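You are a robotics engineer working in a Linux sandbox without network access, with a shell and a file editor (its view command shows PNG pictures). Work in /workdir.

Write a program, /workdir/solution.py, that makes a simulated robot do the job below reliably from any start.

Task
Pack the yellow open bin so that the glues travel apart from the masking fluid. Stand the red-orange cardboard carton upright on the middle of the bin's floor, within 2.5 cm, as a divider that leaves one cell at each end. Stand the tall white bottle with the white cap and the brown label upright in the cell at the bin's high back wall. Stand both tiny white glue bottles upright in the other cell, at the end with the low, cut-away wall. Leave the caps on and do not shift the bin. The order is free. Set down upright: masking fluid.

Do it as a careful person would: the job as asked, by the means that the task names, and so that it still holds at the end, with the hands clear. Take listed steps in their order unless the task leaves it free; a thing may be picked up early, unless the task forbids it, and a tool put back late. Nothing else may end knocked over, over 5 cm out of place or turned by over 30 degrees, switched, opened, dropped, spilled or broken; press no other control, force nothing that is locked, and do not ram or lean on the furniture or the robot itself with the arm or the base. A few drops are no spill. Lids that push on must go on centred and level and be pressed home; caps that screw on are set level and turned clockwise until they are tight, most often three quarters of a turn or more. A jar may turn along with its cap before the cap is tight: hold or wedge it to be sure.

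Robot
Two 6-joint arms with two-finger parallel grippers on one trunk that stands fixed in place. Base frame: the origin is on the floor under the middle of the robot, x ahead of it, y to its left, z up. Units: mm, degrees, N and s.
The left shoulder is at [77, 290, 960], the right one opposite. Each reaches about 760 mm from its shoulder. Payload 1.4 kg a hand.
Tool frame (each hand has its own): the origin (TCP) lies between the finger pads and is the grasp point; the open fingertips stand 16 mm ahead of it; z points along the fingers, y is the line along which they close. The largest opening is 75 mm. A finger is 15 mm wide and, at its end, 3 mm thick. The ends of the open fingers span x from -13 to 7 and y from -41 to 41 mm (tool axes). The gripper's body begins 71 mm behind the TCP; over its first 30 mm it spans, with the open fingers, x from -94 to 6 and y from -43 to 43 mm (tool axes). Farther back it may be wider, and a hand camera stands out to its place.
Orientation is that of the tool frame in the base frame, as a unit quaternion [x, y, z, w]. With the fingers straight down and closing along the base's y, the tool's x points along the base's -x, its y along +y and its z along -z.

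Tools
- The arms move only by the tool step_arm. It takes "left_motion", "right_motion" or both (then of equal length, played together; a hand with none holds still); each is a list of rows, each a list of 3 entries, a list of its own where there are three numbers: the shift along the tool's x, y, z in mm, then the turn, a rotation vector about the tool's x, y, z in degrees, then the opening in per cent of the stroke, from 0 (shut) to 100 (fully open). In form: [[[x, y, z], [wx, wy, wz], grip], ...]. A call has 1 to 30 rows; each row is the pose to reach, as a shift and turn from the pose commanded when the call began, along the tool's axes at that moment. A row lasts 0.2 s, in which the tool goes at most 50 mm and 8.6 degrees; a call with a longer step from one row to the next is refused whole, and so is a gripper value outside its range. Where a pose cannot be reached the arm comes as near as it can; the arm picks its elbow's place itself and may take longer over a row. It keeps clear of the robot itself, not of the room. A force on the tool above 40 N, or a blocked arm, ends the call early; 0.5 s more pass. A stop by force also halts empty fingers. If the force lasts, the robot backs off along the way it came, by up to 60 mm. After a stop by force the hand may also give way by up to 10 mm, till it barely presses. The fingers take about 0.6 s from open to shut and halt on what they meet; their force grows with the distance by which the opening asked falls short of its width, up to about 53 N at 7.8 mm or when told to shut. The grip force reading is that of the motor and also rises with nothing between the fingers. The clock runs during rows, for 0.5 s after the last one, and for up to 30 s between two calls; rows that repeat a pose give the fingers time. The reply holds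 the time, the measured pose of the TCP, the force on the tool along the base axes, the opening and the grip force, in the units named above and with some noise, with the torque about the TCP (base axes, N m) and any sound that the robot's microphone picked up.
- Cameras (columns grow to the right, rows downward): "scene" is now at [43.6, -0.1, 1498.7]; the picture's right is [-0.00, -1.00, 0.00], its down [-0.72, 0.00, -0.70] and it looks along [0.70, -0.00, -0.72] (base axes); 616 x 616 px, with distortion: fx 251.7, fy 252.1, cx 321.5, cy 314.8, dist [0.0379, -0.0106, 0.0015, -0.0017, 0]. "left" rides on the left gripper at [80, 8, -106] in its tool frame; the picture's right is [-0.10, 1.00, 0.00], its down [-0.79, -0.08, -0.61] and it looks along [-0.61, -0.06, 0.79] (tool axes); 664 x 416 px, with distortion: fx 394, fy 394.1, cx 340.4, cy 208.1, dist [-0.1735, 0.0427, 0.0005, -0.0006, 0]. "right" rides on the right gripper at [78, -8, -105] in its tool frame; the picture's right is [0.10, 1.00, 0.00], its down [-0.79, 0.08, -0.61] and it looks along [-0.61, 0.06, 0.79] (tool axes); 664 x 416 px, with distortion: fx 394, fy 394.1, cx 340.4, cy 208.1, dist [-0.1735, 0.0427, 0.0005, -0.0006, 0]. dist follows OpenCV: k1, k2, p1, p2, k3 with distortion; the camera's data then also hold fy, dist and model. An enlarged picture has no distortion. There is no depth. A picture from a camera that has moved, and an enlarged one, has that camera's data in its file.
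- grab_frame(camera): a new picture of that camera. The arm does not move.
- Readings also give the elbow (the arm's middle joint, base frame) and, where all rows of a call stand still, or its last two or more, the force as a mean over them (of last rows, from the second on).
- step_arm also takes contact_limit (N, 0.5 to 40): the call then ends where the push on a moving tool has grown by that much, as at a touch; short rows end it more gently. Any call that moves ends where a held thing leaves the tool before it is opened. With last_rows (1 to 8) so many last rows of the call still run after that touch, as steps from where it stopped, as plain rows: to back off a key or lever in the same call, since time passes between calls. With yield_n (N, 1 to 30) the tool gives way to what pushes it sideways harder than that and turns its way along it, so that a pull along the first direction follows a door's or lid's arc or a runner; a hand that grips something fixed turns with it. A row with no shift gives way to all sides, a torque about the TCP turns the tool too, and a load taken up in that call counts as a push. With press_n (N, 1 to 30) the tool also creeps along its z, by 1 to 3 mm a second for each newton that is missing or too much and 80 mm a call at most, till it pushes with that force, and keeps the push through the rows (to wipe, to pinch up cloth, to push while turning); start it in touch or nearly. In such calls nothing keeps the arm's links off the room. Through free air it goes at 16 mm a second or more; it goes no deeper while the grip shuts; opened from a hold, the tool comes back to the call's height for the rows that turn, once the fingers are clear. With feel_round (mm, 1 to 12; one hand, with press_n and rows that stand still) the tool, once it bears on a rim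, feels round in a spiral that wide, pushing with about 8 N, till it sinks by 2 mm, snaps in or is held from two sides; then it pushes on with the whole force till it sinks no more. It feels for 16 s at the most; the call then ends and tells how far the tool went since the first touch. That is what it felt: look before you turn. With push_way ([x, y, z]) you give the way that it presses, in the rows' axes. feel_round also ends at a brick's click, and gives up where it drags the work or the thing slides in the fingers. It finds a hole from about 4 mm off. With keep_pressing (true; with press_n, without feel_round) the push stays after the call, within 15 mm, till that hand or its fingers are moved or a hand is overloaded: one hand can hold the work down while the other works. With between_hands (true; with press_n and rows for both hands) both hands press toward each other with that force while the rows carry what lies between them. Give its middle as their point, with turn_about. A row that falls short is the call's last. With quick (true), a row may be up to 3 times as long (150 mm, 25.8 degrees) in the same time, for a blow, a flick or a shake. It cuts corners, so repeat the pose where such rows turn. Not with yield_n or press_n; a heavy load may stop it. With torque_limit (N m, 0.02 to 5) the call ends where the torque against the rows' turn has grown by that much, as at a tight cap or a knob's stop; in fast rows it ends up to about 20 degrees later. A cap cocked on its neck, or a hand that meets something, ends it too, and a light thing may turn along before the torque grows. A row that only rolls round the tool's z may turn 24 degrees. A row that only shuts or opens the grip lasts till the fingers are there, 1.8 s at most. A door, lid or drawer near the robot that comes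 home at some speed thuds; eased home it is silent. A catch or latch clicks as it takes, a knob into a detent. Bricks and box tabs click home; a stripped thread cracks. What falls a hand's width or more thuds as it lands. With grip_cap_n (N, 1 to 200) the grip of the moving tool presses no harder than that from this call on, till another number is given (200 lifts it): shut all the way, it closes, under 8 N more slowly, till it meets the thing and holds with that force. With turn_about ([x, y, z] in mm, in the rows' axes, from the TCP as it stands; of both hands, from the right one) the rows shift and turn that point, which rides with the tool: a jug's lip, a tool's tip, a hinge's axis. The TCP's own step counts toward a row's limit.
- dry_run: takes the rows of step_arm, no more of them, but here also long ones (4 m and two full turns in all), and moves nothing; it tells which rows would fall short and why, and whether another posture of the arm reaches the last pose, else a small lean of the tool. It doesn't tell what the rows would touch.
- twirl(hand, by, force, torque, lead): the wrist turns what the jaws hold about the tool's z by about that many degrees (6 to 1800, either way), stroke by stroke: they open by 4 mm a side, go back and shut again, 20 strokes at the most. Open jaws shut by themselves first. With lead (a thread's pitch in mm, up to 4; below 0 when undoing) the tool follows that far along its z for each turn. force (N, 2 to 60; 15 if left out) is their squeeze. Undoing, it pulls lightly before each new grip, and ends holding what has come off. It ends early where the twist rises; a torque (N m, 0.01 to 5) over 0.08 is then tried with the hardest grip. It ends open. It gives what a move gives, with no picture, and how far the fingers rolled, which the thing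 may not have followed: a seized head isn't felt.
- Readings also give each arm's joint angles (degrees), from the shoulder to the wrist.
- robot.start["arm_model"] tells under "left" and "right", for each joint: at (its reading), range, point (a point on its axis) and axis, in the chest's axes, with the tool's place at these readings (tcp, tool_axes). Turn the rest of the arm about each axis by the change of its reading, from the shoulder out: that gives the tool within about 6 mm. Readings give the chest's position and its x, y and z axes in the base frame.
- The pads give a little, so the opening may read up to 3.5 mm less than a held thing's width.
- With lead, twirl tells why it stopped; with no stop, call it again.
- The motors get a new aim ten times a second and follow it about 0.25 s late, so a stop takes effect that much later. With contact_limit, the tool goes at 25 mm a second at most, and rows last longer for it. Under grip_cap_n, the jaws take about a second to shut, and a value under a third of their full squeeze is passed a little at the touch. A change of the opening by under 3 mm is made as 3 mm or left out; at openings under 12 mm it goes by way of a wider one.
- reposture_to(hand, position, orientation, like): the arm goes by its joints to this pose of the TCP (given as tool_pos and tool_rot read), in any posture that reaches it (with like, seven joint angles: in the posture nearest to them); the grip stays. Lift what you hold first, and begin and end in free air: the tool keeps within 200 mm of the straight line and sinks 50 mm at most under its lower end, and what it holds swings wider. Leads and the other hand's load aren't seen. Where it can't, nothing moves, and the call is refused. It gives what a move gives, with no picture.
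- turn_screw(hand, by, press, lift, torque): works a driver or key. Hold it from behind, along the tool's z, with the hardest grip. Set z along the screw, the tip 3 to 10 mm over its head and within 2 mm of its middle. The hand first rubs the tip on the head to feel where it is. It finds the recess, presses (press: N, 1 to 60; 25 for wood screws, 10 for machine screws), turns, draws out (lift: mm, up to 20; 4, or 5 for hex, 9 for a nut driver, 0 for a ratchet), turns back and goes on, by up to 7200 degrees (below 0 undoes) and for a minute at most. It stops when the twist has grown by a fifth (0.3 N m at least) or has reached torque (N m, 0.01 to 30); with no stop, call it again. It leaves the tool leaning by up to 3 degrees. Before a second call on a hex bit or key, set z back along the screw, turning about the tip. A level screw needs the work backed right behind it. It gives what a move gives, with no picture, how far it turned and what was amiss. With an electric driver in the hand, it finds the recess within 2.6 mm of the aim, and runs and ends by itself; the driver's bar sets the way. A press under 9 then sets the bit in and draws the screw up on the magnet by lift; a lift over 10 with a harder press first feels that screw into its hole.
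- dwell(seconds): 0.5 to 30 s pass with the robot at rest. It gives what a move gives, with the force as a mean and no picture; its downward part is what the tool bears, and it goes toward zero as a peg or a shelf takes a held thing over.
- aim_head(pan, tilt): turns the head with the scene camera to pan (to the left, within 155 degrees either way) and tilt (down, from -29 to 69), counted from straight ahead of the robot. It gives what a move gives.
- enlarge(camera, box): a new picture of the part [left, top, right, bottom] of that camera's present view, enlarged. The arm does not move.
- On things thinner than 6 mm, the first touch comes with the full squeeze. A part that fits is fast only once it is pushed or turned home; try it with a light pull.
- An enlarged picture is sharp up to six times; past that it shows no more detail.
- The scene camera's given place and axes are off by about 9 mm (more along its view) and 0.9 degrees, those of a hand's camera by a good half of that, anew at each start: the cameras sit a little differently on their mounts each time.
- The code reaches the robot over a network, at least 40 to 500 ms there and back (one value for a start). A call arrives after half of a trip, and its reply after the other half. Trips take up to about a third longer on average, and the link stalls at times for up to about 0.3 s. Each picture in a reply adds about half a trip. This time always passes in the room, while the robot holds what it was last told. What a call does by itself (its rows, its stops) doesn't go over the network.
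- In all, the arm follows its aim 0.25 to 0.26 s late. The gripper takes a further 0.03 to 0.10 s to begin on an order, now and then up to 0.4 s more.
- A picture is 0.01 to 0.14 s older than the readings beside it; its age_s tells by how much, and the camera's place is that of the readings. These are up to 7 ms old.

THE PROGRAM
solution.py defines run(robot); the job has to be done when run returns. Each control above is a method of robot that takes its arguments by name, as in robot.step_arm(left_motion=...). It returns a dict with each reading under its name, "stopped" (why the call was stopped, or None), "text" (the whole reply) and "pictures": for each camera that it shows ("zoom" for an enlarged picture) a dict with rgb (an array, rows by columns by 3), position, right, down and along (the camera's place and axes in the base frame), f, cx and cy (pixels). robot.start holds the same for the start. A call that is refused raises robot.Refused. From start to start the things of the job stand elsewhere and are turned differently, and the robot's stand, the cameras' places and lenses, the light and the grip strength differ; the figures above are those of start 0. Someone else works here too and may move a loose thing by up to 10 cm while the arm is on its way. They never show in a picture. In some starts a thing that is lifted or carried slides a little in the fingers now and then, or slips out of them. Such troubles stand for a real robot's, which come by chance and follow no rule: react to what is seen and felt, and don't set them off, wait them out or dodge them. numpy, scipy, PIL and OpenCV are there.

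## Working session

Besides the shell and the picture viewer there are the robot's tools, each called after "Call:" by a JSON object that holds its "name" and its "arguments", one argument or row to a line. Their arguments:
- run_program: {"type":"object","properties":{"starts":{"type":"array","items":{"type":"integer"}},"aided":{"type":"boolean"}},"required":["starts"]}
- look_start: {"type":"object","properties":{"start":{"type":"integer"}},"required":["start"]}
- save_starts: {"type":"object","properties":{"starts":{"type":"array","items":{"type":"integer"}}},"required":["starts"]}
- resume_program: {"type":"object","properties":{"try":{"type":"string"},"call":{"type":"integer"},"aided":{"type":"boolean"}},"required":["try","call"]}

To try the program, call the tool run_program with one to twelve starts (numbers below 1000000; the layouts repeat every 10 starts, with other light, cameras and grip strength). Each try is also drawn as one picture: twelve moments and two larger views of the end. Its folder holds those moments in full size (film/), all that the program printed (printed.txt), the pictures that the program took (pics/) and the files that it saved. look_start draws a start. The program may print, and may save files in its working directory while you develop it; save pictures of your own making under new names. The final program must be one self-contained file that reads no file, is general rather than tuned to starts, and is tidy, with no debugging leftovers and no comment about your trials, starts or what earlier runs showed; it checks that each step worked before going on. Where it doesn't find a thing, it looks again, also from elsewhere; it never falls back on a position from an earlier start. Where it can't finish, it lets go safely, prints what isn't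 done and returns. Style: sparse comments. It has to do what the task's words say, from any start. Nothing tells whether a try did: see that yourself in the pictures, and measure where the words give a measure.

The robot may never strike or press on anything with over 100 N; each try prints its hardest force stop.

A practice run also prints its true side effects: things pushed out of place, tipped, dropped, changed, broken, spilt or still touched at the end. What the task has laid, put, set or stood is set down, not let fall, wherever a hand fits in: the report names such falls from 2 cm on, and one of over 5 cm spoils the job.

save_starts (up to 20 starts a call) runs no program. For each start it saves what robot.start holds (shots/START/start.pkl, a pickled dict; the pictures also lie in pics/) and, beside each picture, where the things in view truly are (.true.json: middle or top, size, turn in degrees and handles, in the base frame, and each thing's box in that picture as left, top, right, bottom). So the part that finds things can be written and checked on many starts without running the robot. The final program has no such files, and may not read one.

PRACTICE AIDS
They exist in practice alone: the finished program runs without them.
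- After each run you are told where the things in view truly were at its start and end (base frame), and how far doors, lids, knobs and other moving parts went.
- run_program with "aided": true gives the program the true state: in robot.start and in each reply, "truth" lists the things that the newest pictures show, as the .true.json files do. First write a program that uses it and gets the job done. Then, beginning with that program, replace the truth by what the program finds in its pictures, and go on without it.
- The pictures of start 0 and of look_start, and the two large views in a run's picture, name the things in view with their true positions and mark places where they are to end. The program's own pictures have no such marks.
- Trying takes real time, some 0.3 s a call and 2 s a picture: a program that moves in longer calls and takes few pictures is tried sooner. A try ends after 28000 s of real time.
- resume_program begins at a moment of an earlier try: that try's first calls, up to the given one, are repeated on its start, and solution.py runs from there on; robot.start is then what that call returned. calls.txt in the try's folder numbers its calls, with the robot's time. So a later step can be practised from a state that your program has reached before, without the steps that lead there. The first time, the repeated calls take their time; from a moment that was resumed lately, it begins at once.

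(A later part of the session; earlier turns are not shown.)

```bash
cd /workdir/dev; cat src/a_geom.py src/b_models.py src/c_view.py
```

```text
import collections
import copy
import functools
import itertools

import cv2
import numpy as np
from scipy.spatial import ConvexHull
from scipy.spatial.transform import Rotation

UP = np.array([0.0, 0.0, 1.0])


# ---------------------------------------------------------------- geometry

def turn(*degrees):
    return Rotation.from_rotvec(np.radians(np.ravel(degrees))).as_matrix()


def turn_of(rot):
    return np.degrees(Rotation.from_matrix(rot).as_rotvec())


def unit(v):
    return v / np.maximum(np.linalg.norm(v, axis=-1, keepdims=True), 1e-9)


def wrap(angle, period=360):
    return (angle + period / 2) % period - period / 2


def bearing(v):
    return np.degrees(np.arctan2(v[1], v[0]))


def hand_rot(heading, pitch):
    """Fingers closing level, swung forward from straight down by pitch."""
    return turn(0, 0, heading) @ turn(0, -pitch, 0) @ np.diag([-1.0, 1.0, -1.0])


class Pose:
    def __init__(self, pos=(0, 0, 0), rot=np.eye(3)):
        self.pos, self.rot = np.array(pos, float), np.array(rot, float)

    def __matmul__(self, other):
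        return Pose(self.rot @ other.pos + self.pos, self.rot @ other.rot)

    def __call__(self, points):
        return np.asarray(points, float) @ self.rot.T + self.pos

    def local(self, points):
        return (np.asarray(points, float) - self.pos) @ self.rot

    def inv(self):
        return Pose(-self.pos @ self.rot, self.rot.T)

    def shifted(self, *by):
        return Pose(self.pos + np.ravel(by), self.rot)

    def changed(self, delta, about=None):
        """Shifted by delta[:3] and turned by delta[3:] about a point."""
        about = self.pos if about is None else about
        rot = turn(delta[3:])
        return Pose(about + rot @ (self.pos - about) + delta[:3], rot @ self.rot)

    def delta(self, other):
        return np.r_[other.pos - self.pos, turn_of(other.rot @ self.rot.T)]

    @property
    def yaw(self):
        return bearing(self.rot[:, 0])

    @property
    def tilt(self):
        return np.degrees(np.arccos(np.clip(self.rot[2, 2], -1, 1)))


def twist(shift, about):
    return np.r_[shift(about) - about, turn_of(shift.rot)]


def between(a, b, mm, degrees):
    """Poses from a (left out) to b in steps of at most that size."""
    delta = a.delta(b)
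    count = int(max(np.linalg.norm(delta[:3]) / mm, np.linalg.norm(delta[3:]) / degrees)) + 1
    return [a.changed(delta * (i + 1) / count) for i in range(count)]


def axes6(rot):
    return np.kron(np.eye(2), rot)


def covariance(spread):
    return np.diag(np.square(spread, dtype=float)) if np.ndim(spread) == 1 else spread


class Convex:
    def __init__(self, points):
        hull = ConvexHull(points)
        self.corners = hull.points[hull.vertices]
        _, first, face = np.unique(hull.equations.round(5), axis=0, return_index=True, return_inverse=True)
        self.normals, self.offsets = hull.equations[first, :3], hull.equations[first, 3]
        face = face.ravel()
        edges = [(*np.delete(tri, k), face[i], face[j]) for i, tri in enumerate(hull.simplices)
                 for k, j in enumerate(hull.neighbors[i]) if face[i] < face[j]]
        a, b, self.left, self.right = np.array(edges).T
        self.a, self.b = hull.points[a], hull.points[b]

    def distance(self, points):
        return (points @ self.normals.T + self.offsets).max(-1)

    def entry(self, eye, rays, margin=0.0):
        """Where rays from the eye enter the part, in ray lengths; inf where they miss."""
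        slope = rays @ self.normals.T
        t = (margin - self.offsets - self.normals @ eye) / np.where(np.abs(slope) < 1e-9, 1e-9, slope)
        enter = np.where(slope < 0, t, -np.inf).max(-1)
        leave = np.where(slope >= 0, t, np.inf).min(-1)
        return np.where((enter < leave) & (leave > 0), enter, np.inf)


def along_edges(a, b, spacing):
    ends = np.cumsum(np.linalg.norm(b - a, axis=1))
    s = np.arange(spacing / 2, ends[-1], spacing)
    i = np.searchsorted(ends, s)
    way = unit(b - a)[i]
    return b[i] - way * (ends[i] - s)[:, None], way


class Solid:
    """A union of convex parts."""

    def __init__(self, *parts):
        self.parts = [Convex(np.array(p, float)) for p in parts]
        self.corners = np.vstack([p.corners for p in self.parts])
        self.middle = (self.corners.min(0) + self.corners.max(0)) / 2
        self.bounds = Convex(np.array(box(*zip(self.corners.min(0), self.corners.max(0)))))

    def distance(self, points):
        gaps = self.bounds.distance(points)
        near = gaps < 50
        gaps[near] = np.min([p.distance(points[near]) for p in self.parts], axis=0)
        return gaps

    def entry(self, eye, rays, margin=0.0):
        depths = self.bounds.entry(eye, rays, margin)
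        near = depths < np.inf
        depths[near] = np.min([p.entry(eye, rays[near], margin) for p in self.parts], axis=0)
        return depths

    def skeleton(self):
        return np.vstack([self.corners] + [np.r_[along_edges(p.a, p.b, 12)[0], [p.corners.mean(0)]] for p in self.parts])

    def outline(self, eye, spacing, inner=False):
        """Points of the silhouette as seen from the eye (with inner, of each part), and their outward ways."""
        points, outs = [], []
        for part in self.parts:
            front = part.normals @ eye + part.offsets > 0
            rim = front[part.left] != front[part.right]
            if rim.any():
                p, way = along_edges(part.a[rim], part.b[rim], spacing)
                out = unit(np.cross(way, p - eye))
                points.append(p)
                outs.append(out * np.sign(((p - part.corners.mean(0)) * out).sum(1))[:, None])
        if not points:
            return np.zeros((0, 3)), np.zeros((0, 3))
        points, outs = np.vstack(points), np.vstack(outs)
        free = self.entry(eye, points + 0.3 * outs - eye) > (0.997 if inner else 1e9)
        return points[free], outs[free]


def box(xs, ys, zs):
    return list(itertools.product(xs, ys, zs))


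def prism(corners, zs):
    return [(x, y, z) for x, y in corners for z in zs]


def lathe(profile, sides=20):
    angles = np.arange(sides) * 2 * np.pi / sides
    grow = 1 + (np.pi / sides) ** 2 / 6
    return [(grow * r * np.cos(a), grow * r * np.sin(a), z) for r, z in profile for a in angles]


# ---------------------------------------------------------------- shapes (mm)

TABLE = 740.0
FLOOR = 4.0
RIM = 125.0
# Sections of a finger: z, the two ends in x, the thickness.
FINGER = [(15, -4.5, 7, 3), (-1, -19, 6, 6.5), (-26, -41, 6, 11.5), (-54, -94, 7, 25), (-71, -94, 7, 25)]


def bin_solid():
    """x runs toward the low wall; the walls lean out a little."""
    def part(corners, zs):
        return [(x + np.sign(x) * 4 * z / RIM, y + np.sign(y) * 2 * z / RIM, z) for x, y in corners for z in zs]

    def slab(xs, ys, zs):
        return part(itertools.product(xs, ys), zs)

    parts = [slab((-113.5, -110.5), (-69.5, 69.5), (0, RIM)), slab((110.5, 113.5), (-69.5, 69.5), (0, 70)),
             slab((-110.5, 110.5), (-69, 69), (0, FLOOR)), slab((-110.5, -102), (-66, 66), (105, 118))]
    for s in (1, -1):
        wall = [(-111, 72), (111, 72), (-113.5, 69.5), (113.5, 69.5), (-113.5, 69), (113.5, 69)]
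        parts += [part([(x, s * y) for x, y in wall], (0, RIM)), slab((110.5, 113.5), (s * 69.5, s * 61.5), (0, RIM))]
    return Solid(*parts)


def finger_parts(width, levels):
    return [[(x, s * (width / 2 + y), z) for z, x0, x1, thick in pair for x in (x0, x1) for y in (0, thick)]
            for s in (1, -1) for pair in zip(levels, levels[1:])]


def jaw_parts(width):
    return finger_parts(width, FINGER) + [box((-94, 7), (-43, 43), (-88, -62))]


def hand_parts(width):
    def drum(radius, z0, z1):
        return np.array(lathe([(radius, z0), (radius, z1)], 10)) - [44, 0, 0]

    return jaw_parts(width) + [box((-92, -70), (-18, 18), (-106, -86)), drum(29, -145, -86), drum(75, -260, -140),
                               box((-16, 80), (-13, 13), (-122, -111)), box((68, 102), (-23, 23), (-129, -97))]


# ---------------------------------------------------------------- pictures

WAYS = 16


def ramp(x, low, high):
    return np.clip((x - low) / (high - low), 0, 1)


def yellow(rgb):
    r, g, b = np.moveaxis(rgb, -1, 0)
    return (g - b) / (g + b + 20) * ramp(g / (r + 1), 0.62, 0.72)


def red(rgb):
    r, g, b = np.moveaxis(rgb, -1, 0)
    return (r - g) / (r + g + 20) * ramp((r - b) / (r + b + 20), 0.10, 0.18)


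def white(rgb):
    top, low = rgb.max(-1), rgb.min(-1)
    return ramp((top - low) / (top + 20), 0.42, 0.30) * ramp(top, 55, 85)


def dark(rgb):
    return ramp(rgb.max(-1), 190, 140)


class Kind:
    def __init__(self, solid, colour=None, spacing=3.0, contrast=10.0, margin=0.0):
        self.solid, self.colour, self.spacing, self.contrast, self.margin = solid, colour, spacing, contrast, margin

    def gate(self, inner, outer):
        if self.colour in (white, dark):
            return self.colour(inner)
        amount = np.maximum(self.colour(inner), 0.01)
        return ramp(amount, 0.07, 0.13) * ramp(self.colour(outer) / amount, 0.75, 0.55)


BIN = Kind(bin_solid(), yellow, 4.0)
CARTON = Kind(Solid(box((-30, 30), (-30, 30), (0, 125))), red)
FLUID = Kind(Solid(lathe([(25, 0), (28, 4), (28, 153), (26, 161), (21, 168), (14, 172)]),
                   lathe([(15.3, 173), (15.3, 206.5)]), lathe([(15, 206.5), (15, 207)])), white, 3.0, 7.0)
GLUE = Kind(Solid(lathe([(9.5, 0), (11, 2), (11, 28), (9.5, 32)], 14), lathe([(9.7, 32), (9.7, 44)], 14),
                  lathe([(7.8, 44), (7.6, 55.5)], 14), lathe([(7.5, 55.5), (7.5, 56)], 14)), white, 1.5, 7.0)


@functools.lru_cache(None)
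def hand_kind(parts, width):
    return Kind(Solid(*parts(width)), margin=2.0)


class Thing:
    def __init__(self, name, kind, pose=None):
        self.name, self.kind, self.pose = name, kind, pose

    def at(self, pose):
        return Thing(self.name, self.kind, pose)

    @property
    def middle(self):
        return self.pose(self.kind.solid.middle)

    @property
    def upright(self):
        return self.pose.tilt < 15

    def gap(self, other):
        """About how far two things are apart, leaving out what lies at the table's level."""
        gaps = []
        for a, b in ((self, other), (other, self)):
            points = a.pose(a.kind.solid.skeleton)
            points = points[points[:, 2] > TABLE + FLOOR + 14]
            gaps.append(b.kind.solid.distance(b.pose.local(points)).min(initial=np.inf))
        return min(gaps)

    @property
    def height(self):
        """Of the lowest point, over the table."""
        return self.pose(self.kind.solid.corners)[:, 2].min() - TABLE


class View:
    """A picture with its camera; pose has the axes right, down, along."""

    def __init__(self, picture):
        self.rgb = cv2.GaussianBlur(np.asarray(picture["rgb"], np.float32), (0, 0), 0.7)
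        axes = np.array([picture["right"], picture["down"], picture["along"]], float).T
        self.pose = Pose(picture["position"], Rotation.from_matrix(axes).as_matrix())
        self.focal = np.array([picture["f"], picture.get("fy", picture["f"])], float)
        self.centre = np.array([picture["cx"], picture["cy"]], float)
        self.dist = np.array(picture.get("dist", np.zeros(5)), float)
        self.size = np.array(self.rgb.shape[1::-1])
        self.blockers = []
        self.edge_maps = {}

    def project(self, points):
        p = self.pose.local(points)
        depth = np.maximum(p[..., 2], 0.55 * np.hypot(p[..., 0], p[..., 1]) + 1e-6)
        x, y = p[..., 0] / depth, p[..., 1] / depth
        if self.dist.any():
            k1, k2, p1, p2, k3 = self.dist
            r2 = x * x + y * y
            gain = 1 + r2 * (k1 + r2 * (k2 + r2 * k3))
            x, y = (x * gain + 2 * p1 * x * y + p2 * (r2 + 2 * x * x),
                    y * gain + 2 * p2 * x * y + p1 * (r2 + 2 * y * y))
        return np.stack([x, y], -1) * self.focal + self.centre

    def scale(self, point):
        """Pixels to the millimetre at a point."""
        return self.focal[0] / max(self.pose.local(point)[2], 60.0)

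    def inside(self, pixels, margin=3):
        return ((pixels > margin) & (pixels < self.size - 1 - margin)).all(-1)

    def sample(self, pixels):
        grid = pixels.astype(np.float32).reshape(len(pixels), -1, 2)
        values = cv2.remap(self.rgb, grid, None, cv2.INTER_LINEAR, borderMode=cv2.BORDER_REPLICATE)
        return values.reshape(pixels.shape[:-1] + (3,))

    def shows(self, points, name=None):
        seen = self.inside(self.project(points))
        for other in self.blockers:
            if other.name != name:
                eye = other.pose.local(self.pose.pos)
                seen &= other.kind.solid.entry(eye, other.pose.local(points) - eye, other.kind.margin) > 0.995
        return seen

    def outline(self, thing):
        """The thing's outline: its points, and their outward normals in the picture."""
        kind, pose = thing.kind, thing.pose
        points, outs = kind.solid.outline(pose.local(self.pose.pos), kind.spacing, kind.colour is white)
        points, outs = pose(points), outs @ pose.rot.T
        pixels = self.project(points)
        way = unit(self.project(points + 0.2 * np.cross(outs, unit(points - self.pose.pos))) - pixels)
        normals = way[:, ::-1] * [1, -1]
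        return points, normals * np.sign(((self.project(points + 0.2 * outs) - pixels) * normals).sum(1))[:, None]

    def edge_map(self, kind, radius):
        """For each outward way, how well an edge of this kind shows near each pixel."""
        if (kind, radius) not in self.edge_maps:
            gx, gy = (cv2.Sobel(self.rgb, cv2.CV_32F, *order) for order in ((1, 0), (0, 1)))
            rows, cols = np.nonzero(cv2.Canny(*(np.int16(8 * g) for g in (gx, gy)), 60, 100, L2gradient=True))
            gradient = np.stack([gx[rows, cols], gy[rows, cols]], -1) / 4
            gradient = gradient[np.arange(len(rows)), (gradient ** 2).sum(-1).argmax(1)]
            strength = 1 - 1 / (1 + (gradient ** 2).sum(1) / kind.contrast ** 2)
            pixels, normals = np.c_[cols, rows], unit(gradient)
            sides = [self.rgb[tuple(np.clip(np.rint(pixels + k * normals), 0, self.size - 1).astype(int).T[::-1])]
                     for k in (-3, 3)]
            maps = np.zeros((WAYS,) + self.rgb.shape[:2], np.float32)
            for sign in (1, -1):
                value = strength * kind.gate(*sides[::sign])
                for lean in (-0.5, 0.5):
                    maps[way_index(sign * normals, lean), rows, cols] = value
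            disc = cv2.getStructuringElement(cv2.MORPH_ELLIPSE, (2 * radius + 1,) * 2)
            self.edge_maps[kind, radius] = np.array([cv2.GaussianBlur(cv2.dilate(m, disc), (0, 0), radius / 2)
                                                     for m in maps])
        return self.edge_maps[kind, radius]

    def match(self, kind, radius, points, normals):
        pixels = self.project(points)
        cols, rows = np.moveaxis(np.clip(np.rint(pixels), 0, self.size - 1).astype(int), -1, 0)
        return self.edge_map(kind, radius)[way_index(normals), rows, cols] * self.inside(pixels)


def way_index(normals, lean=0.0):
    return np.rint(np.arctan2(normals[:, 1], normals[:, 0]) * WAYS / (2 * np.pi) + lean).astype(int) % WAYS


class Trace:
    """The edges that a picture shows near the outline of a thing."""

    def __init__(self, view, thing, reach):
        points, normals = view.outline(thing)
        seen = view.shows(points, thing.name)
        self.view, self.count, self.share = view, int(seen.sum()), seen.sum() / max(len(seen), 1)
        if not self.count:
            return
        self.points, self.normals = thing.pose.local(points[seen]), normals[seen]
        self.pixels = view.project(points[seen])
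        steps = np.arange(-int(reach) - 5, int(reach) + 6)
        line = self.pixels[:, None] + self.normals[:, None] * steps[:, None]
        way = self.normals[:, None, ::-1] * [1, -1]
        profile = np.mean([view.sample(line + k * way) for k in (-1.5, 0, 1.5)], axis=0)
        slope = np.linalg.norm(profile[:, 4:-2] - profile[:, 2:-4], axis=-1)
        before, here, after = slope[:, :-2], slope[:, 1:-1], slope[:, 2:]
        peak = (here > before) & (here >= after) & view.inside(line[:, 4:-4], 1)
        self.offsets = steps[4:-4] + 0.5 * (after - before) / np.maximum(2 * here - before - after, 1e-6) * peak
        self.strength = peak * here ** 2 / (here ** 2 + thing.kind.contrast ** 2)
        self.strength *= thing.kind.gate(profile[:, 1:-7], profile[:, 7:-1])

    def targets(self, pose, sigma):
        now = ((self.view.project(pose(self.points)) - self.pixels) * self.normals).sum(1)
        weights = self.strength * np.exp(-0.5 * ((self.offsets - now[:, None]) / sigma) ** 2)
        total = weights.sum(1)
        miss = (weights * self.offsets).sum(1) / (total + 1e-9) - now
        return miss, total / (total + 0.15), weights.max(1)

    def slopes(self, pose, about):
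        world = pose(self.points)
        base = self.view.project(world)
        shift = np.stack([((self.view.project(world + 0.1 * e) - base) * self.normals).sum(1) / 0.1
                          for e in np.eye(3)], 1)
        return np.c_[shift, np.radians(np.cross(world - about, shift))]


class Fit:
    """The rigid shift that lays the outlines of (view, thing) sightings on the pictures' edges.

    spread is the prior on the shift (mm) and turn (degrees) about the given point: six widths or a covariance.
    """

    def __init__(self, sightings, about, spread, reach, shift=Pose()):
        stiff = np.linalg.inv(covariance(spread))
        sigmas = [reach / 2]
        while sigmas[-1] > 1.3:
            sigmas.append(max(1.2, sigmas[-1] * 0.6))
        for sigma in sigmas + sigmas[-1:]:
            traces = [(Trace(view, thing.at(shift @ thing.pose), 2.5 * sigma), thing.pose) for view, thing in sightings]
            active = [(t, pose, t.slopes(shift @ pose, shift(about))) for t, pose in traces if t.count]
            for _ in range(4):
                info, pull = stiff.copy(), -stiff @ twist(shift, about)
                for trace, pose, slope in active:
                    miss, weight, _ = trace.targets(shift @ pose, sigma)
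                    weight = weight / (4 * sigma ** 2)
                    info += slope.T @ (slope * weight[:, None])
                    pull += slope.T @ (weight * miss)
                shift = shift.changed(np.linalg.solve(info, pull), shift(about))
        self.shift, self.cov = shift, np.linalg.inv(info)
        hits = np.array([t.targets(shift @ pose, 1.5)[2].sum() if t.count else 0.0 for t, pose in traces])
        self.counts = np.array([t.count for t, _ in traces])
        self.shares = np.array([t.share for t, _ in traces])
        self.supports = hits / (self.counts + 5)
        self.support = hits.sum() / (self.counts.sum() + 5)
        self.merit = hits.sum() - 0.3 * self.counts.sum() - 0.5 * twist(shift, about) @ stiff @ twist(shift, about)


def align(sightings, about, spread):
    """Like Fit, but from the likeliest of many shifts drawn from the prior."""
    draws = np.random.default_rng(0).normal(size=(2500, 6)) * np.linspace(0, 1.5, 2500)[:, None] ** 0.5
    shifts = draws @ np.linalg.cholesky(covariance(spread)).T
    rots = Rotation.from_rotvec(np.radians(shifts[:, 3:])).as_matrix()
    scores = -0.25 * (draws ** 2).sum(1)
    for view, thing in sightings:
        points, normals = view.outline(thing)
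        seen = np.flatnonzero(view.shows(points, thing.name))[::2]
        if len(seen):
            moved = (points[seen] - about) @ rots.transpose(0, 2, 1) + (about + shifts[:, :3])[:, None]
            scores += view.match(thing.kind, 6, moved, normals[seen]).sum(1)
    starts = [Pose().changed(shifts[i], about) for i in np.argsort(-scores)[:4]]
    return max((Fit(sightings, about, spread, 10, start) for start in starts + [Pose()]), key=lambda f: f.merit)


def rest(kind, rot, spots):
    """Where the origin lies when the thing, so turned, rests with its middle over the spots."""
    offset = -rot @ kind.solid.middle
    offset[2] = -(kind.solid.corners @ rot[2]).min()
    return spots + offset


def scan(view, thing, rots, spots, radius, count=4):
    """The likeliest poses of a thing that rests on one of the spots."""
    kind = thing.kind
    pixels = view.project(spots + [0, 0, kind.solid.middle[2] * rots[0][2, 2]])
    spots, pixels = spots[view.inside(pixels)], pixels[view.inside(pixels)].astype(int)
    if kind.colour is not white:
        spots = spots[cv2.blur(kind.colour(view.rgb), (3 * radius,) * 2)[pixels[:, 1], pixels[:, 0]] > 0.1]
    cells = np.unique(spots[:, :2] // 100, axis=0, return_inverse=True)[1].ravel()
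    found = []
    for rot, cell in itertools.product(rots, np.unique(cells)):
        places = rest(kind, rot, spots[cells == cell])
        points, normals = view.outline(thing.at(Pose(places.mean(0), rot)))
        pick = np.linspace(0, len(points) - 1, 70).astype(int)
        moved = (points[pick] - places.mean(0)) + places[:, None]
        match = view.match(kind, radius, moved, normals[pick])
        best = np.argsort(-match.mean(1))[:60]
        seen = view.shows(moved[best], thing.name)
        scores = (match[best] * seen).sum(1) / (seen.sum(1) + 15)
        found += [(score, Pose(place, rot)) for score, place in zip(scores, places[best]) if score > 0.25]
    kept = []
    for _, pose in sorted(found, key=lambda f: -f[0]):
        if len(kept) < count and all(np.linalg.norm(thing.at(pose).middle - k.middle) > 15 for k in kept):
            kept.append(thing.at(pose))
    return kept


def grid(xs, ys, step):
    return np.array(box(np.arange(*xs, step), np.arange(*ys, step), [TABLE]))
```

```bash
cd /workdir/dev; cat src/d_arm.py
```

```text
# ---------------------------------------------------------------- robot

STROKE = 75.0


class Trouble(Exception):
    pass


class Chain:
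    """The kinematics of one arm."""

    def __init__(self, start, side):
        model = start["arm_model"][side]
        chest = Pose(start["chest position"], np.array(start["chest axes"], float).T)
        low, high = np.array(model["range"], float).T
        self.used = high > low
        self.low, self.high, self.zero = low[self.used], high[self.used], np.array(model["at"], float)[self.used]
        self.points = chest(model["point"])[self.used]
        self.axes = unit(np.array(model["axis"], float)[self.used] @ chest.rot.T)
        self.tool = chest @ Pose(model["tcp"], Rotation.from_matrix(np.array(model["tool_axes"], float).T).as_matrix())

    def forward(self, joints):
        """The tool's pose, its shift and turn for a degree of each joint, and the joints' places."""
        rots = Rotation.from_rotvec(self.axes * np.radians(joints - self.zero)[:, None]).as_matrix()
        link, points, axes = Pose(), [], []
        for point, axis, rot in zip(self.points, self.axes, rots):
            points.append(link(point))
            axes.append(link.rot @ axis)
            link = link @ Pose(point - rot @ point, rot)
        tool, points, axes = link @ self.tool, np.array(points), np.array(axes)
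        return tool, np.c_[np.radians(np.cross(axes, tool.pos - points)), axes].T, points

    def solve(self, pose, joints):
        """The joints that come nearest to the pose, and how many degrees they have to spare (below 0: out of reach)."""
        weights = np.array([1, 1, 1, 3.5, 3.5, 3.5])
        for _ in range(30):
            tool, slopes, _ = self.forward(joints)
            miss, slopes = weights * tool.delta(pose), weights[:, None] * slopes
            if np.linalg.norm(miss) < 0.3:
                return joints, min((joints - self.low).min(), (self.high - joints).min())
            step = np.linalg.solve(slopes.T @ slopes + 0.02 * np.eye(6), slopes.T @ miss)
            joints = np.clip(joints + step * min(1, 25 / np.abs(step).max()), self.low, self.high)
        return joints, -np.linalg.norm(miss)


class Hand:
    """An arm that learns from its camera how far its readings are off.

    errors holds an offset for each joint, then a shift and turn of the whole arm.
    """

    DOUBT = [0.5, 0.6, 0.4, 2.3, 1.7, 2.3, 8, 8, 5, 0.5, 0.5, 0.7]
    FRICTION = np.array([0.18, 0.7, 0.4, 0.2, 0.3, 0.28])
    DRIFT = [0.05, 0.08, 0.08, 0.25, 0.2, 0.35, 0.9, 0.9, 0.9, 0.1, 0.1, 0.1]

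    def __init__(self, robot, side):
        self.robot, self.side = robot, side
        self.chain = Chain(robot.start, side)
        self.errors, self.cov = np.zeros(12), covariance(self.DOUBT)
        self.opening, self.lag = STROKE, np.zeros(6)
        self.held = self.hold = None
        self.read(robot.start)
        self.camera = self.reading.inv() @ View(robot.start["pictures"][side]).pose
        self.mount, self.tips = Pose(), []
        self.trail = []

    def read(self, reply):
        self.reading = Pose(reply[self.side + "_tool_pos"], Rotation.from_quat(reply[self.side + "_tool_rot"]).as_matrix())
        self.joints = np.array(reply[self.side + "_joint angles"], float)[self.chain.used]
        self.width = reply[self.side + "_width"]
        self.force = np.array(reply[self.side + "_contact_force"], float)
        self.refresh()

    def refresh(self):
        self.pose = self.reading.changed(self.slopes(self.joints) @ self.errors)
        if self.held:
            self.held.pose = self.pose @ self.hold

    def slopes(self, joints):
        return np.c_[self.chain.forward(joints)[1], np.eye(6)]

    def as_read(self, pose, joints):
        """What the arm reads when the tool is truly at the pose, its joints, and their degrees to spare."""
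        joints, _ = self.chain.solve(pose, joints)
        reading = pose.changed(-self.slopes(joints) @ self.errors)
        return (reading, *self.chain.solve(reading, joints))

    def spare(self, poses):
        joints, least = self.chain.zero, np.inf
        for pose in poses:
            _, joints, spare = self.as_read(pose, joints)
            least = min(least, spare)
            if least < 0:
                break
        return least

    def body(self, pose=None, width=None, parts=hand_parts):
        kind = hand_kind(parts, round(self.width if width is None else width))
        return Thing(self.side, kind, pose or self.pose)

    def send(self, poses, lead=1.0, **options):
        """One call through poses as the arm reads them, each joint led by its friction."""
        start, joints, lag = self.reading, self.joints, self.lag
        origin = start.changed(self.chain.forward(joints)[1] @ lag)
        rows = []
        for pose in poses:
            before, (joints, _) = joints, self.chain.solve(pose, joints)
            lag = lead * np.clip(lag + 2.5 * (joints - before), -self.FRICTION, self.FRICTION)
            aim = pose.changed(self.chain.forward(joints)[1] @ lag)
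            rows.append([origin.local(aim.pos).tolist(), turn_of(origin.rot.T @ aim.rot).tolist(),
                         100 * self.opening / STROKE])
        reply = self.robot.step_arm(**{self.side + "_motion": rows}, **options)
        self.read(reply)
        lag = np.linalg.lstsq(self.chain.forward(self.joints)[1], self.reading.delta(aim), rcond=1e-3)[0]
        self.lag = np.clip(lag, -self.FRICTION, self.FRICTION) * (not reply["stopped"])
        delta = start.delta(self.reading)
        self.cov += covariance(self.DRIFT) * min(1.5, 0.1 + np.linalg.norm(delta * [1, 1, 1, 3, 3, 3]) / 100)
        note(self.side, len(rows), "to", self.pose.pos, "miss", poses[-1].delta(self.reading), "F", self.force, "w", self.width, reply["stopped"], reply["clock"])  #dbg
        return reply["stopped"]

    def move(self, *poses, step=28.0, within=None):
        """Go through the poses; with within, correct until the tool is that near the last."""
        for _ in range(4):
            rows, joints = [self.reading], self.joints
            for pose in poses:
                reading, joints, _ = self.as_read(pose, joints)
                rows += between(rows[-1], reading, step, min(5.5, step / 4.5))
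            rows[-1:] = between(rows[-2], rows[-1], step / 2, step / 9)
            for first in range(1, len(rows), 30):
                stopped = self.send(rows[first:first + 30])
                if stopped:
                    raise Trouble(f"the {self.side} arm was stopped: {stopped}")
            poses = poses[-1:]
            miss = np.linalg.norm(self.pose.delta(poses[0]) * [1, 1, 1, 1.5, 1.5, 1.5])
            if within is None or miss < within:
                break
        if miss > 40 or within and miss > within + 6:
            raise Trouble(f"the {self.side} arm fell short of its aim")

    def set_opening(self, opening, **options):
        self.opening = opening
        self.send([self.reading] * 2, lead=0, **options)

    def snap(self):
        view = View(self.robot.grab_frame(camera=self.side)["pictures"][self.side])
        self.reading = view.pose @ self.camera.inv()
        self.refresh()
        if not self.held and len(self.tips) < 5:
            self.find_mount(view)
        return view

    def find_mount(self, view):
        """Where the camera sits on the hand, from the fingertips in its pictures."""
        view = copy.copy(view)
        view.pose = self.camera
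        view.blockers = [Thing("roots", Kind(Solid(*finger_parts(self.width, FINGER[2:]))), Pose())]
        self.tips.append((view, Thing("tips", Kind(Solid(*finger_parts(self.width, FINGER[:3])), dark, 1.5), Pose())))
        fit = align(self.tips, np.zeros(3), [4.5, 4.5, 4.5, 0.3, 0.3, 0.3])
        change = np.linalg.norm(fit.shift.inv().pos - self.mount.pos)
        self.cov[6:9, 6:9] += change ** 2 * np.eye(3)
        self.mount = fit.shift.inv()
        note("mount", self.mount.pos, fit.supports)  #dbg

    def aim(self, view, things):
        view.pose = self.pose @ self.mount @ self.camera
        view.blockers = [self.body(parts=jaw_parts), *things]

    @property
    def spread(self):
        slopes = self.slopes(self.joints)
        return slopes @ self.cov @ slopes.T

    def learn(self, fit):
        spread = self.spread
        gain = self.cov @ self.slopes(self.joints).T @ np.linalg.inv(spread)
        self.errors += gain @ twist(fit.shift.inv(), self.pose.pos)
        self.cov -= gain @ (spread - fit.cov) @ gain.T
        self.cov += 0.2 * covariance(self.DRIFT)
        self.refresh()


class Head:
    """The scene camera; correction brings what it sees to the table's level."""

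    def __init__(self, robot):
        self.robot = robot
        self.correction = Pose()
        robot.aim_head(pan=0, tilt=55)
        self.whole = View(robot.grab_frame(camera="scene")["pictures"]["scene"])

    def zoom(self, point, half=70):
        middle = self.whole.project(self.correction.local(point))
        middle = np.clip(np.rint(middle), half, self.whole.size - 1 - half).astype(int)
        area = [*(middle - half).tolist(), *(middle + half).tolist()]
        view = View(self.robot.enlarge(camera="scene", box=area)["pictures"]["zoom"])
        view.pose = self.correction @ view.pose
        return view
```

```bash
cd /workdir/dev; cat src/e_job.py; cat lib.py sh.py
```

```text
# ---------------------------------------------------------------- planning

Grip = collections.namedtuple("Grip", "width height pitches opening release near far")
GRIPS = {GLUE: Grip(22, 43, (5, 10, 1, 16, 24, 32), 44, 34, 48, 130),
         CARTON: Grip(60, 95, (40, 46, 34, 52, 28, 58), STROKE, STROKE, 85, 160),
         FLUID: Grip(56, 138, (64, 58, 70, 52), STROKE, STROKE, 75, 150)}
TRAVEL = TABLE + 290


def cheapest(options, cost):
    """Of (bias, option) pairs, the least bias + cost and its option."""
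    least, chosen = np.inf, None
    for bias, option in sorted(options, key=lambda pair: pair[0]):
        if bias >= least:
            break
        total = bias + cost(option)
        if total < least:
            least, chosen = total, option
    return least, chosen


def crowding(bodies, others, wanted=14):
    gap = np.inf
    for body, other in itertools.product(bodies, others):
        gap = min(gap, body.gap(other))
        if gap < 2:
            return np.inf
    return max(0, wanted - gap) ** 2 / 10


def strain(hand, poses):
    spare = hand.spare(poses)
    return np.inf if spare < 1 else max(0, 12 - spare) ** 2 / 20


def backed(pose, distance):
    return pose @ Pose((0, 0, -distance))


def raised(pose):
    """A pose at travelling height over this one, drawn a little toward the robot."""
    heading = np.clip(wrap(bearing(pose.rot[:, 1]) - 90), -60, 45)
    pitch = np.degrees(np.arccos(-pose.rot[2, 2]))
    return Pose([pose.pos[0] - 25, pose.pos[1], max(pose.pos[2], TRAVEL)], hand_rot(heading, max(pitch, 30)))


def approach(grasp, grip):
    far = backed(grasp, grip.far)
    return [raised(far), far, backed(grasp, grip.near), grasp]


def trace(poses):
    return [p for a, b in zip(poses, poses[1:]) for p in between(a, b, 30, 15)]


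# ---------------------------------------------------------------- the job

class Job:
    def __init__(self, robot):
        self.robot = robot
        self.hands = [Hand(robot, "left"), Hand(robot, "right")]
        self.head = None
        self.bin = Thing("bin", BIN)
        self.carton, self.fluid = Thing("carton", CARTON), Thing("masking fluid", FLUID)
        self.glues = [Thing("first glue", GLUE), Thing("second glue", GLUE)]
        self.items = [*self.glues, self.carton, self.fluid]

    def known(self, but=None):
        return [t.at(t.pose) for t in [self.bin, *self.items] if t.pose and t is not but]

    def in_bin(self, points):
        return (np.abs(self.bin.pose.local(points)[..., :2]) < [112, 70]).all(-1)

    def in_place(self, thing):
        if not (thing.pose and thing.upright and self.in_bin(thing.pose.pos)):
            return False
        x, y, _ = self.bin.pose.local(thing.pose.pos)
        return {CARTON: np.hypot(x, y) < 18, FLUID: x < -45, GLUE: x > 42}[thing.kind]

    # -- looking with the head

    def zoom(self, point, half=70):
        view = self.head.zoom(point, half)
        view.blockers = [hand.body() for hand in self.hands] + self.known()
        return view

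    def find_bin(self):
        self.head = Head(self.robot)
        rots = [turn(0, 0, yaw) for yaw in range(0, 360, 8)]
        for guess in scan(self.head.whole, self.bin, rots, grid((250, 750), (-450, 450), 10), 2):
            view = self.head.zoom(guess.middle, 55)
            poses = [guess.pose.changed([0, 0, 0, 0, 0, yaw]) for yaw in (0, 180)]
            fit, pose = max(((align([(view, self.bin.at(p))], guess.middle, [12, 12, 6, 0.6, 0.6, 5]), p) for p in poses),
                            key=lambda pair: pair[0].merit)
            note("bin", fit.support)  #dbg
            if fit.support > 0.5:
                pose = fit.shift @ pose
                self.bin.pose = Pose([*pose.pos[:2], TABLE], turn(0, 0, pose.yaw))
                self.head.correction = self.bin.pose @ pose.inv()
                return
        raise Trouble("the bin was not found")

    def settle(self, view, thing, spread=4.0):
        """Fit a resting thing to a picture; returns it and the fit."""
        yaw = 1.5 * spread if thing.kind is CARTON or not thing.upright else 0.15 * spread
        fit = Fit([(view, thing)], thing.middle, [spread, spread, 0.3, 0.1, 0.1, yaw], 2 * spread * view.scale(thing.middle))
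        pose = fit.shift @ thing.pose
        level = Pose([*pose.pos[:2], thing.pose.pos[2]], turn(0, 0, turn_of(fit.shift.rot)[2]) @ thing.pose.rot)
        return thing.at(level), fit

    def search(self, views, thing, rots):
        step = 6 if thing.kind is CARTON else 3.5
        spots = grid(self.bin.pose.pos[0] + np.array([-130, 290]), self.bin.pose.pos[1] + np.array([-580, 580]), step)
        spots[self.in_bin(spots), 2] += FLOOR
        found = []
        for view in views:
            view.blockers = [hand.body() for hand in self.hands] + self.known(thing)
            for guess in scan(view, thing, rots, spots, 3):
                guess, fit = self.settle(view, guess)
                if fit.support > 0.5 and all(guess.gap(other) > -5 for other in self.known(thing)):
                    found.append((fit.support * min(1, 0.6 + fit.shares[0] / 2), guess.pose))
        note("search", thing.name, [(round(s, 2), p.pos.round().tolist()) for s, p in sorted(found, key=lambda f: -f[0])[:4]])  #dbg
        return max(found, key=lambda pair: pair[0], default=(0, None))

    def survey(self):
        if not self.bin.pose:
            self.find_bin()
        views = [self.zoom(self.bin.pose.pos + [50, y, 60]) for y in (0, 340, -340)]
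        box_, fit = self.settle(views[0], self.bin)
        note("bin", box_.pose.pos, box_.pose.yaw, fit.support)  #dbg
        if fit.support < 0.45:
            self.bin.pose = None
            return self.survey()
        self.bin.pose = box_.pose
        for thing in self.items:
            if thing.pose:
                view = min(views, key=lambda v: np.abs(v.project(thing.middle) - v.size / 2).max())
                seen, fit = self.settle(view, thing)
                note("recheck", thing.name, seen.pose.pos, seen.pose.pos - thing.pose.pos, fit.support, fit.shares)  #dbg
                thing.pose = seen.pose if fit.support > 0.58 else None
        for thing in (self.carton, self.fluid, *self.glues):
            if not thing.pose:
                rots = [turn(0, 0, yaw) for yaw in (range(0, 90, 10) if thing is self.carton else [0])]
                score, pose = self.search(views, thing, rots)
                thing.pose = pose if score > 0.56 else None
        for view in views:  #dbg
            view.blockers = self.known()  #dbg
            show("survey", view, self.known())  #dbg

    # -- looking with a hand

    def look(self, hand):
        """A picture from the hand, lined up with the resting things; None where that fails."""
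        view = hand.snap()
        for _ in range(2):
            hand.aim(view, self.known())
            fit = align([(view, t) for t in self.known(hand.held)], hand.pose.pos, hand.spread)
            note("look", twist(fit.shift.inv(), hand.pose.pos), np.round(100 * fit.supports), fit.counts, np.sqrt(np.diag(fit.cov)))  #dbg
            if ((fit.supports > 0.45) & (fit.counts > 25)).any():
                hand.learn(fit)
                hand.aim(view, self.known())
                return view, True
            if fit.counts.sum() < 50:
                break
            hand.cov += 6 * covariance(hand.DRIFT)
        return view, False

    def sight(self, hand, thing):
        """Check that the thing still rests where it was, and refine its place."""
        view, _ = self.look(hand)
        seen, fit = self.settle(view, thing, 2.5)
        note("sight", seen.pose.pos - thing.pose.pos, fit.support, fit.shares)  #dbg
        show("sight", view, self.known(thing) + [seen, hand.body(parts=jaw_parts)])  #dbg
        if fit.support < 0.42:
            raise Trouble(f"the {thing.name} is not where it was")
        thing.pose = seen.pose

    def watch(self, hand):
        """Measure how the held thing lies in the fingers."""
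        thing = hand.held
        self.check_hold(hand)
        views = [self.look(hand)[0]]
        if thing.kind is not GLUE:
            views.append(self.zoom(thing.middle - [0, 0, 40], 60))
        turned = axes6(hand.pose.rot)
        spread = turned @ covariance([3, 2, 3, 1, 3, 1]) @ turned.T + covariance([0, 0, 6, 0, 0, 0])
        fit = align([(view, thing) for view in views], hand.pose.pos, spread)
        note("watch", twist(fit.shift, hand.pose.pos), fit.supports, fit.counts, np.sqrt(np.diag(fit.cov)))  #dbg
        if fit.support > 0.4:
            hand.hold = hand.pose.inv() @ fit.shift @ thing.pose
            hand.refresh()
        note("held", thing.pose.pos, thing.pose.tilt, "grip at", thing.pose.local(hand.pose.pos))  #dbg
        for view in views:  #dbg
            show("watch", view, self.known() + [hand.body(parts=jaw_parts)])  #dbg

    def check_hold(self, hand):
        thing = hand.held
        if hand.width < 0.35 * GRIPS[thing.kind].width:
            hand.held = thing.pose = None
            raise Trouble(f"the {thing.name} is not in the fingers")

    # -- choosing

    def goals(self, thing):
        """(bias, spot in the bin, heading from the bin's axis) for setting a thing down."""
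        ahead = -self.bin.pose.yaw
        if thing.kind is GLUE:
            spots = [(0, 85, 12), (0.5, 85, -12), (4, 80, 12), (10, 70, 12)]
            placed = [self.bin.pose.local(other.pose.pos)[1] for other in self.glues if self.in_place(other)]
            spots += [(y * first / 200, x, y) for x in (57, 54) for y in (-9, 9, -14, 14) for first in placed]
            return [(bias + (a / 8) ** 2, (x, y), 180 + a) for bias, x, y in spots for a in (0, 8, -8, 16, -16)]
        if thing.kind is CARTON:
            return [((wrap(side - ahead) / 45) ** 2 + (a / 7) ** 2, (4, 0), side + a)
                    for side in range(0, 360, 90) for a in (0, 10, -10, 20, -20)]
        face = -30
        if self.in_place(self.carton):
            face = self.bin.pose.local(self.carton.pose(CARTON.solid.corners))[:, 0].min()
        return [((wrap(a - ahead) / 90) ** 2 + (wrap(a) / 50) ** 2, ((face - 105) / 2, 0), a) for a in range(0, 360, 15)]

    def choose_goal(self, hand, thing, hold):
        """The cost and pose for the thing in the bin; its x axis shows the hand's heading."""
        grip, others = GRIPS[thing.kind], self.known(thing)

        def cost(goal):
            tool = goal @ hold.inv()
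            lifts = [tool.shifted(0, 0, z) for z in ((0, 45, 90) if thing.kind is GLUE else (0, 50, 100, 145))]
            leaving = [tool, backed(tool, grip.near / 2), backed(tool, grip.near)]
            total = crowding([thing.at(goal)], others)
            total += total < np.inf and strain(hand, lifts + leaving)
            return total + (total < np.inf and crowding(
                [hand.body(p, grip.release) for p in leaving] + [hand.body(p, grip.width) for p in lifts[1:]], others))

        return cheapest([(bias, self.bin.pose @ Pose([*spot, FLOOR], turn(0, 0, heading)))
                         for bias, spot, heading in self.goals(thing)], cost)

    def choose_heading(self, hand, thing, hold):
        grip, others = GRIPS[thing.kind], self.known(thing)
        headings = thing.pose.yaw + np.arange(0, 360, 90) if thing.kind is CARTON else self.bin.pose.yaw + np.arange(0, 360, 7.5)
        inward = -10 if hand.side == "left" else 10

        def cost(heading):
            grasp = Pose(thing.pose.pos, turn(0, 0, heading)) @ hold.inv()
            way = approach(grasp, grip)
            lift = grasp.shifted(0, 0, 95 if thing.kind is GLUE else 150)
            total = strain(hand, way + [lift])
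            total += total < np.inf and crowding([hand.body(grasp, grip.opening)], [thing], 7.5)
            return total + (total < np.inf and crowding(
                [hand.body(p, grip.opening) for p in trace(way + [lift])], others, 20))

        return cheapest([((wrap(h - inward) / 30) ** 2, wrap(h)) for h in headings if abs(wrap(h)) < 125], cost)

    def choose_grasp(self, thing):
        """The hand, the thing's pose in it and the heading to take it from."""
        grip, headings = GRIPS[thing.kind], {}
        beside = "left" if thing.pose.pos[1] > self.bin.pose.pos[1] else "right"
        if self.in_bin(thing.pose.pos):
            beside = "left" if (thing.kind is GLUE) == (self.bin.pose.rot[1, 0] > 0) else "right"

        def cost(option):
            total = self.choose_goal(*option[:1], thing, option[1])[0]
            if total < np.inf:
                more, headings[option] = self.choose_heading(option[0], thing, option[1])
                total += more
            note("option", option[0].side, option[1].inv().tilt, total, headings.get(option))  #dbg
            return total

        options = [(1.5 * rank + 25 * (hand.side != beside), (hand, Pose((0, 0, grip.height), hand_rot(0, pitch)).inv()))
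                   for hand in self.hands for rank, pitch in enumerate(grip.pitches)]
        _, option = cheapest(options, cost)
        if not option:
            raise Trouble(f"no hand can take the {thing.name} to its place")
        return (*option, headings[option])

    def choose_route(self, hand, goal):
        """Poses of the held thing that bring it over the goal."""
        thing = hand.held
        start, others = thing.pose, self.known(thing)
        options = []
        for bias, height in ((0, 95), (3, 150), (12, 235)):
            lift, above = (Pose([*p.pos[:2], TABLE + height], p.rot) for p in (start, goal))
            gate = above.shifted(self.bin.pose.rot[:, 0] * (150 - self.bin.pose.local(above.pos)[0]))
            near = Pose([min(lift.pos[0], above.pos[0]), *lift.pos[1:]], lift.rot)
            options += [(bias, [lift, gate, above])] * (height < RIM)
            options += [(bias + 1, [lift, above]), (bias + 4, [lift, near, above])]

        def cost(route):
            poses = trace(route)
            tools = [p @ hand.hold.inv() for p in poses]
            total = crowding([thing.at(p) for p in poses] + [hand.body(p) for p in tools], others, 18)
            return total + (total < np.inf and strain(hand, tools))

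        total, route = cheapest(options, cost)
        if not route:
            raise Trouble(f"there is no clear way for the {thing.name}")
        note("route", total, [p.pos.round().tolist() for p in route])  #dbg
        return route

    # -- handling

    def pick(self, hand, thing, hold, heading):
        grip = GRIPS[thing.kind]

        def way():
            yaw = heading + (wrap(thing.pose.yaw - heading, 90) if thing.kind is CARTON else 0)
            thing.pose = Pose(thing.pose.pos, turn(0, 0, yaw))
            return approach(thing.pose @ hold.inv(), grip)

        hand.opening = grip.opening
        hand.trail = way()[:1]
        hand.move(way()[0], step=36)
        if not hand.tips:
            self.look(hand)
        for stage in (1, 2):
            hand.trail = way()[:stage]
            hand.move(way()[stage], within=4)
            self.sight(hand, thing)
        if np.linalg.norm(hand.pose.delta(way()[2])) > 3:
            hand.move(way()[2], within=2)
        hand.trail = way()[:3]
        hand.move(way()[3], step=15, within=2)
        self.sight(hand, thing)
        if np.linalg.norm(hand.pose.delta(way()[3])) > 3:
            hand.move(way()[3], step=15, within=2)
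        hand.set_opening(0, grip_cap_n=30)
        hand.held, hand.hold = thing, hand.pose.inv() @ thing.pose
        hand.hold.pos[1] = hold.pos[1]
        hand.cov += 2 * covariance(hand.DRIFT)
        self.check_hold(hand)

    def carry(self, hand, *poses, **options):
        """Move the held thing through the poses."""
        try:
            hand.move(*(p @ hand.hold.inv() for p in poses), **options)
        finally:
            self.check_hold(hand)

    def set_down(self, hand, goal):
        thing = hand.held
        grip = GRIPS[thing.kind]
        top = thing.pose.pos[2] - goal.pos[2]
        for height in [top] + [h for h in (70, 14) if h < top - 25]:
            for _ in range(3):
                aim = goal.shifted(0, 0, height)
                self.carry(hand, aim, step=18, within=2.5)
                self.watch(hand)
                if np.linalg.norm(thing.pose.delta(aim) * [1, 1, 0.4, 1, 1, 0.5]) < 4:
                    break
        for _ in range(6):
            before = thing.pose.pos[2]
            reading = hand.as_read(goal.shifted(0, 0, -5) @ hand.hold.inv(), hand.joints)[0]
            hand.send(between(hand.reading, reading, 3, 2), contact_limit=9)
            self.check_hold(hand)
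            height = thing.pose.pos[2] - goal.pos[2]
            note("touch", thing.pose.pos - goal.pos, thing.pose.tilt)  #dbg
            if height < -2.5 or before - thing.pose.pos[2] < 1.2 and (height < 4 or hand.force[2] > 12):
                break
        if height > 9:
            raise Trouble(f"something is in the way of the {thing.name}")
        self.watch(hand)  #dbg
        thing.pose = Pose([*thing.pose.pos[:2], goal.pos[2]], turn(0, 0, thing.pose.yaw))
        hand.held = None
        hand.set_opening(grip.release)
        clear = backed(hand.pose, grip.near)
        hand.trail = [raised(clear), clear.shifted(0, 0, 70), clear]

    def withdraw(self, hand):
        while hand.trail:
            hand.move(hand.trail.pop(), step=20 if len(hand.trail) > 1 else 36)
        side = 1 if hand.side == "left" else -1
        hand.move(Pose([280, side * 420, TABLE + 360], hand_rot(0, 30)), step=36)

    def transfer(self, thing):
        hand, hold, heading = self.choose_grasp(thing)
        try:
            self.pick(hand, thing, hold, heading)
            self.carry(hand, thing.pose.shifted(0, 0, 35), step=15)
            self.watch(hand)
            goal = self.choose_goal(hand, thing, hand.hold)[1]
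            if not goal:
                raise Trouble(f"there is no room for the {thing.name}")
            note("goal", self.bin.pose.local(goal.pos), goal.yaw)  #dbg
            hand.trail = []
            self.carry(hand, *self.choose_route(hand, goal), step=25)
            self.set_down(hand, goal)
        except Trouble as trouble:
            print(trouble)
            note("TROUBLE", trouble)  #dbg
            if hand.held:
                raise
            hand.set_opening(GRIPS[thing.kind].release)
            if not hand.trail:
                hand.trail = [raised(hand.pose), hand.pose.shifted(0, 0, 40)]
        self.withdraw(hand)

    def pack(self):
        for hand in self.hands:
            hand.trail = [Pose([hand.pose.pos[0] - 20, hand.pose.pos[1], TRAVEL + 10], hand_rot(0, 20))]
            self.withdraw(hand)
        for _ in range(10):
            self.survey()
            self.glues.sort(key=lambda t: np.linalg.norm(t.middle - self.bin.middle) if t.pose else np.inf)
            self.items = [*self.glues, self.carton, self.fluid]
            left = [t for t in self.items if not self.in_place(t)]
            if not left:
                return
            if not left[0].pose:
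                raise Trouble(f"the {left[0].name} was not found")
            self.transfer(left[0])


def run(robot):
    job = Job(robot)
    try:
        job.pack()
    except Trouble as trouble:
        print("stopped:", trouble)
    left = [t.name for t in job.items if not (job.bin.pose and job.in_place(t))]
    print("not done: " + ", ".join(left) if left else "the bin is packed")
import pickle, glob, json, os, sys
D=os.path.dirname(os.path.abspath(__file__))
for _f in sorted(glob.glob(D+'/src/*.py')):
    exec(compile(open(_f).read(),_f,'exec'))
np.set_printoptions(precision=1,suppress=True,linewidth=200)
def draw(view,thing,im=None,col=(0,255,0),scale=1):
    if im is None:
        im=np.ascontiguousarray(np.clip(view.rgb[:,:,::-1],0,255).astype(np.uint8))
        if scale!=1: im=cv2.resize(im,None,fx=scale,fy=scale,interpolation=cv2.INTER_CUBIC)
    if thing is None or thing.pose is None: return im
    p,_=view.outline(thing)
    if len(p):
      for u,s in zip(view.project(p),view.shows(p,thing.name)):
        u=(u+.5)*scale-.5
        if np.abs(u).max()<5000: cv2.circle(im,(int(round(u[0])),int(round(u[1]))),1 if s else 0,col if s else (0,0,255),-1)
    return im
def true_things(st):
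    T=truth(st)
    return [Thing('bin',BIN,T['bin']),Thing('carton',CARTON,T['carton']),Thing('fluid',FLUID,T['fluid'])]+[Thing('glue%d'%i,GLUE,g) for i,g in enumerate(T['glue'])]
def sheet(ims,n,name='m0.png',w=None):
    if w: ims=[cv2.resize(i,(w,int(i.shape[0]*w/i.shape[1])),interpolation=cv2.INTER_AREA) for i in ims]
    H=max(i.shape[0] for i in ims);W=max(i.shape[1] for i in ims)
    ims=[cv2.copyMakeBorder(i,0,H-i.shape[0],0,W-i.shape[1],0) for i in ims]
    while len(ims)%n: ims.append(ims[0]*0)
    cv2.imwrite(D+'/'+name,np.vstack([np.hstack(ims[i:i+n]) for i in range(0,len(ims),n)]))
def truth(start):
    out={'glue':[]}
    for t in json.load(open(f'{D}/../shots/{start%10}/pics/000_scene.true.json'))['things']:
        if 'centre' not in t or 'yaw' not in t: continue
        p=t['centre'][:2]+[740]
        if t['name']=='parts bin': out['bin']=Pose(p,turn(0,0,t['yaw']-90))
        if t['name']=='putty carton': out['carton']=Pose(p,turn(0,0,t['yaw']))
        if t['name']=='masking fluid bottle': out['fluid']=Pose(p)
        if t['name']=='glue bottle': out['glue'].append(Pose(p))
    return out
VERB=[False]
def note(*a):
    if VERB[0]: print(*a)
def show(*a): pass
def load_rec(run):
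    f=open(sorted(glob.glob(f'{D}/../runs/{run}*'))[-1]+'/rec.pkl','rb'); start=pickle.load(f); calls=[]
    while True:
        try: calls.append(pickle.load(f))
        except EOFError: return start,calls
import sys,glob,cv2,numpy as np
d=sorted(glob.glob(f'/workdir/runs/{sys.argv[1]}*'))[-1]
ns=[]
for a in sys.argv[2].split(','):
    lo,_,hi=a.partition('-'); ns+=range(int(lo),int(hi or lo)+1)
w=int(sys.argv[3]) if len(sys.argv)>3 else 400; n=int(sys.argv[4]) if len(sys.argv)>4 else 4
ims=[cv2.imread(f'{d}/dbg_{i:03d}.jpg') for i in ns]; ims=[i for i in ims if i is not None]
h=min(int(w*416/664) if any(i.shape[1]==664 for i in ims) else w,w)
ims=[cv2.resize(i,(int(i.shape[1]*h/i.shape[0]),h),interpolation=cv2.INTER_AREA) for i in ims]
ims=[cv2.copyMakeBorder(i,0,0,0,max(0,w-i.shape[1]),0)[:,:w] for i in ims]
while len(ims)%n: ims.append(ims[0]*0)
cv2.imwrite('/workdir/dev/m0.png',np.vstack([np.hstack(ims[i:i+n]) for i in range(0,len(ims),n)]))
```

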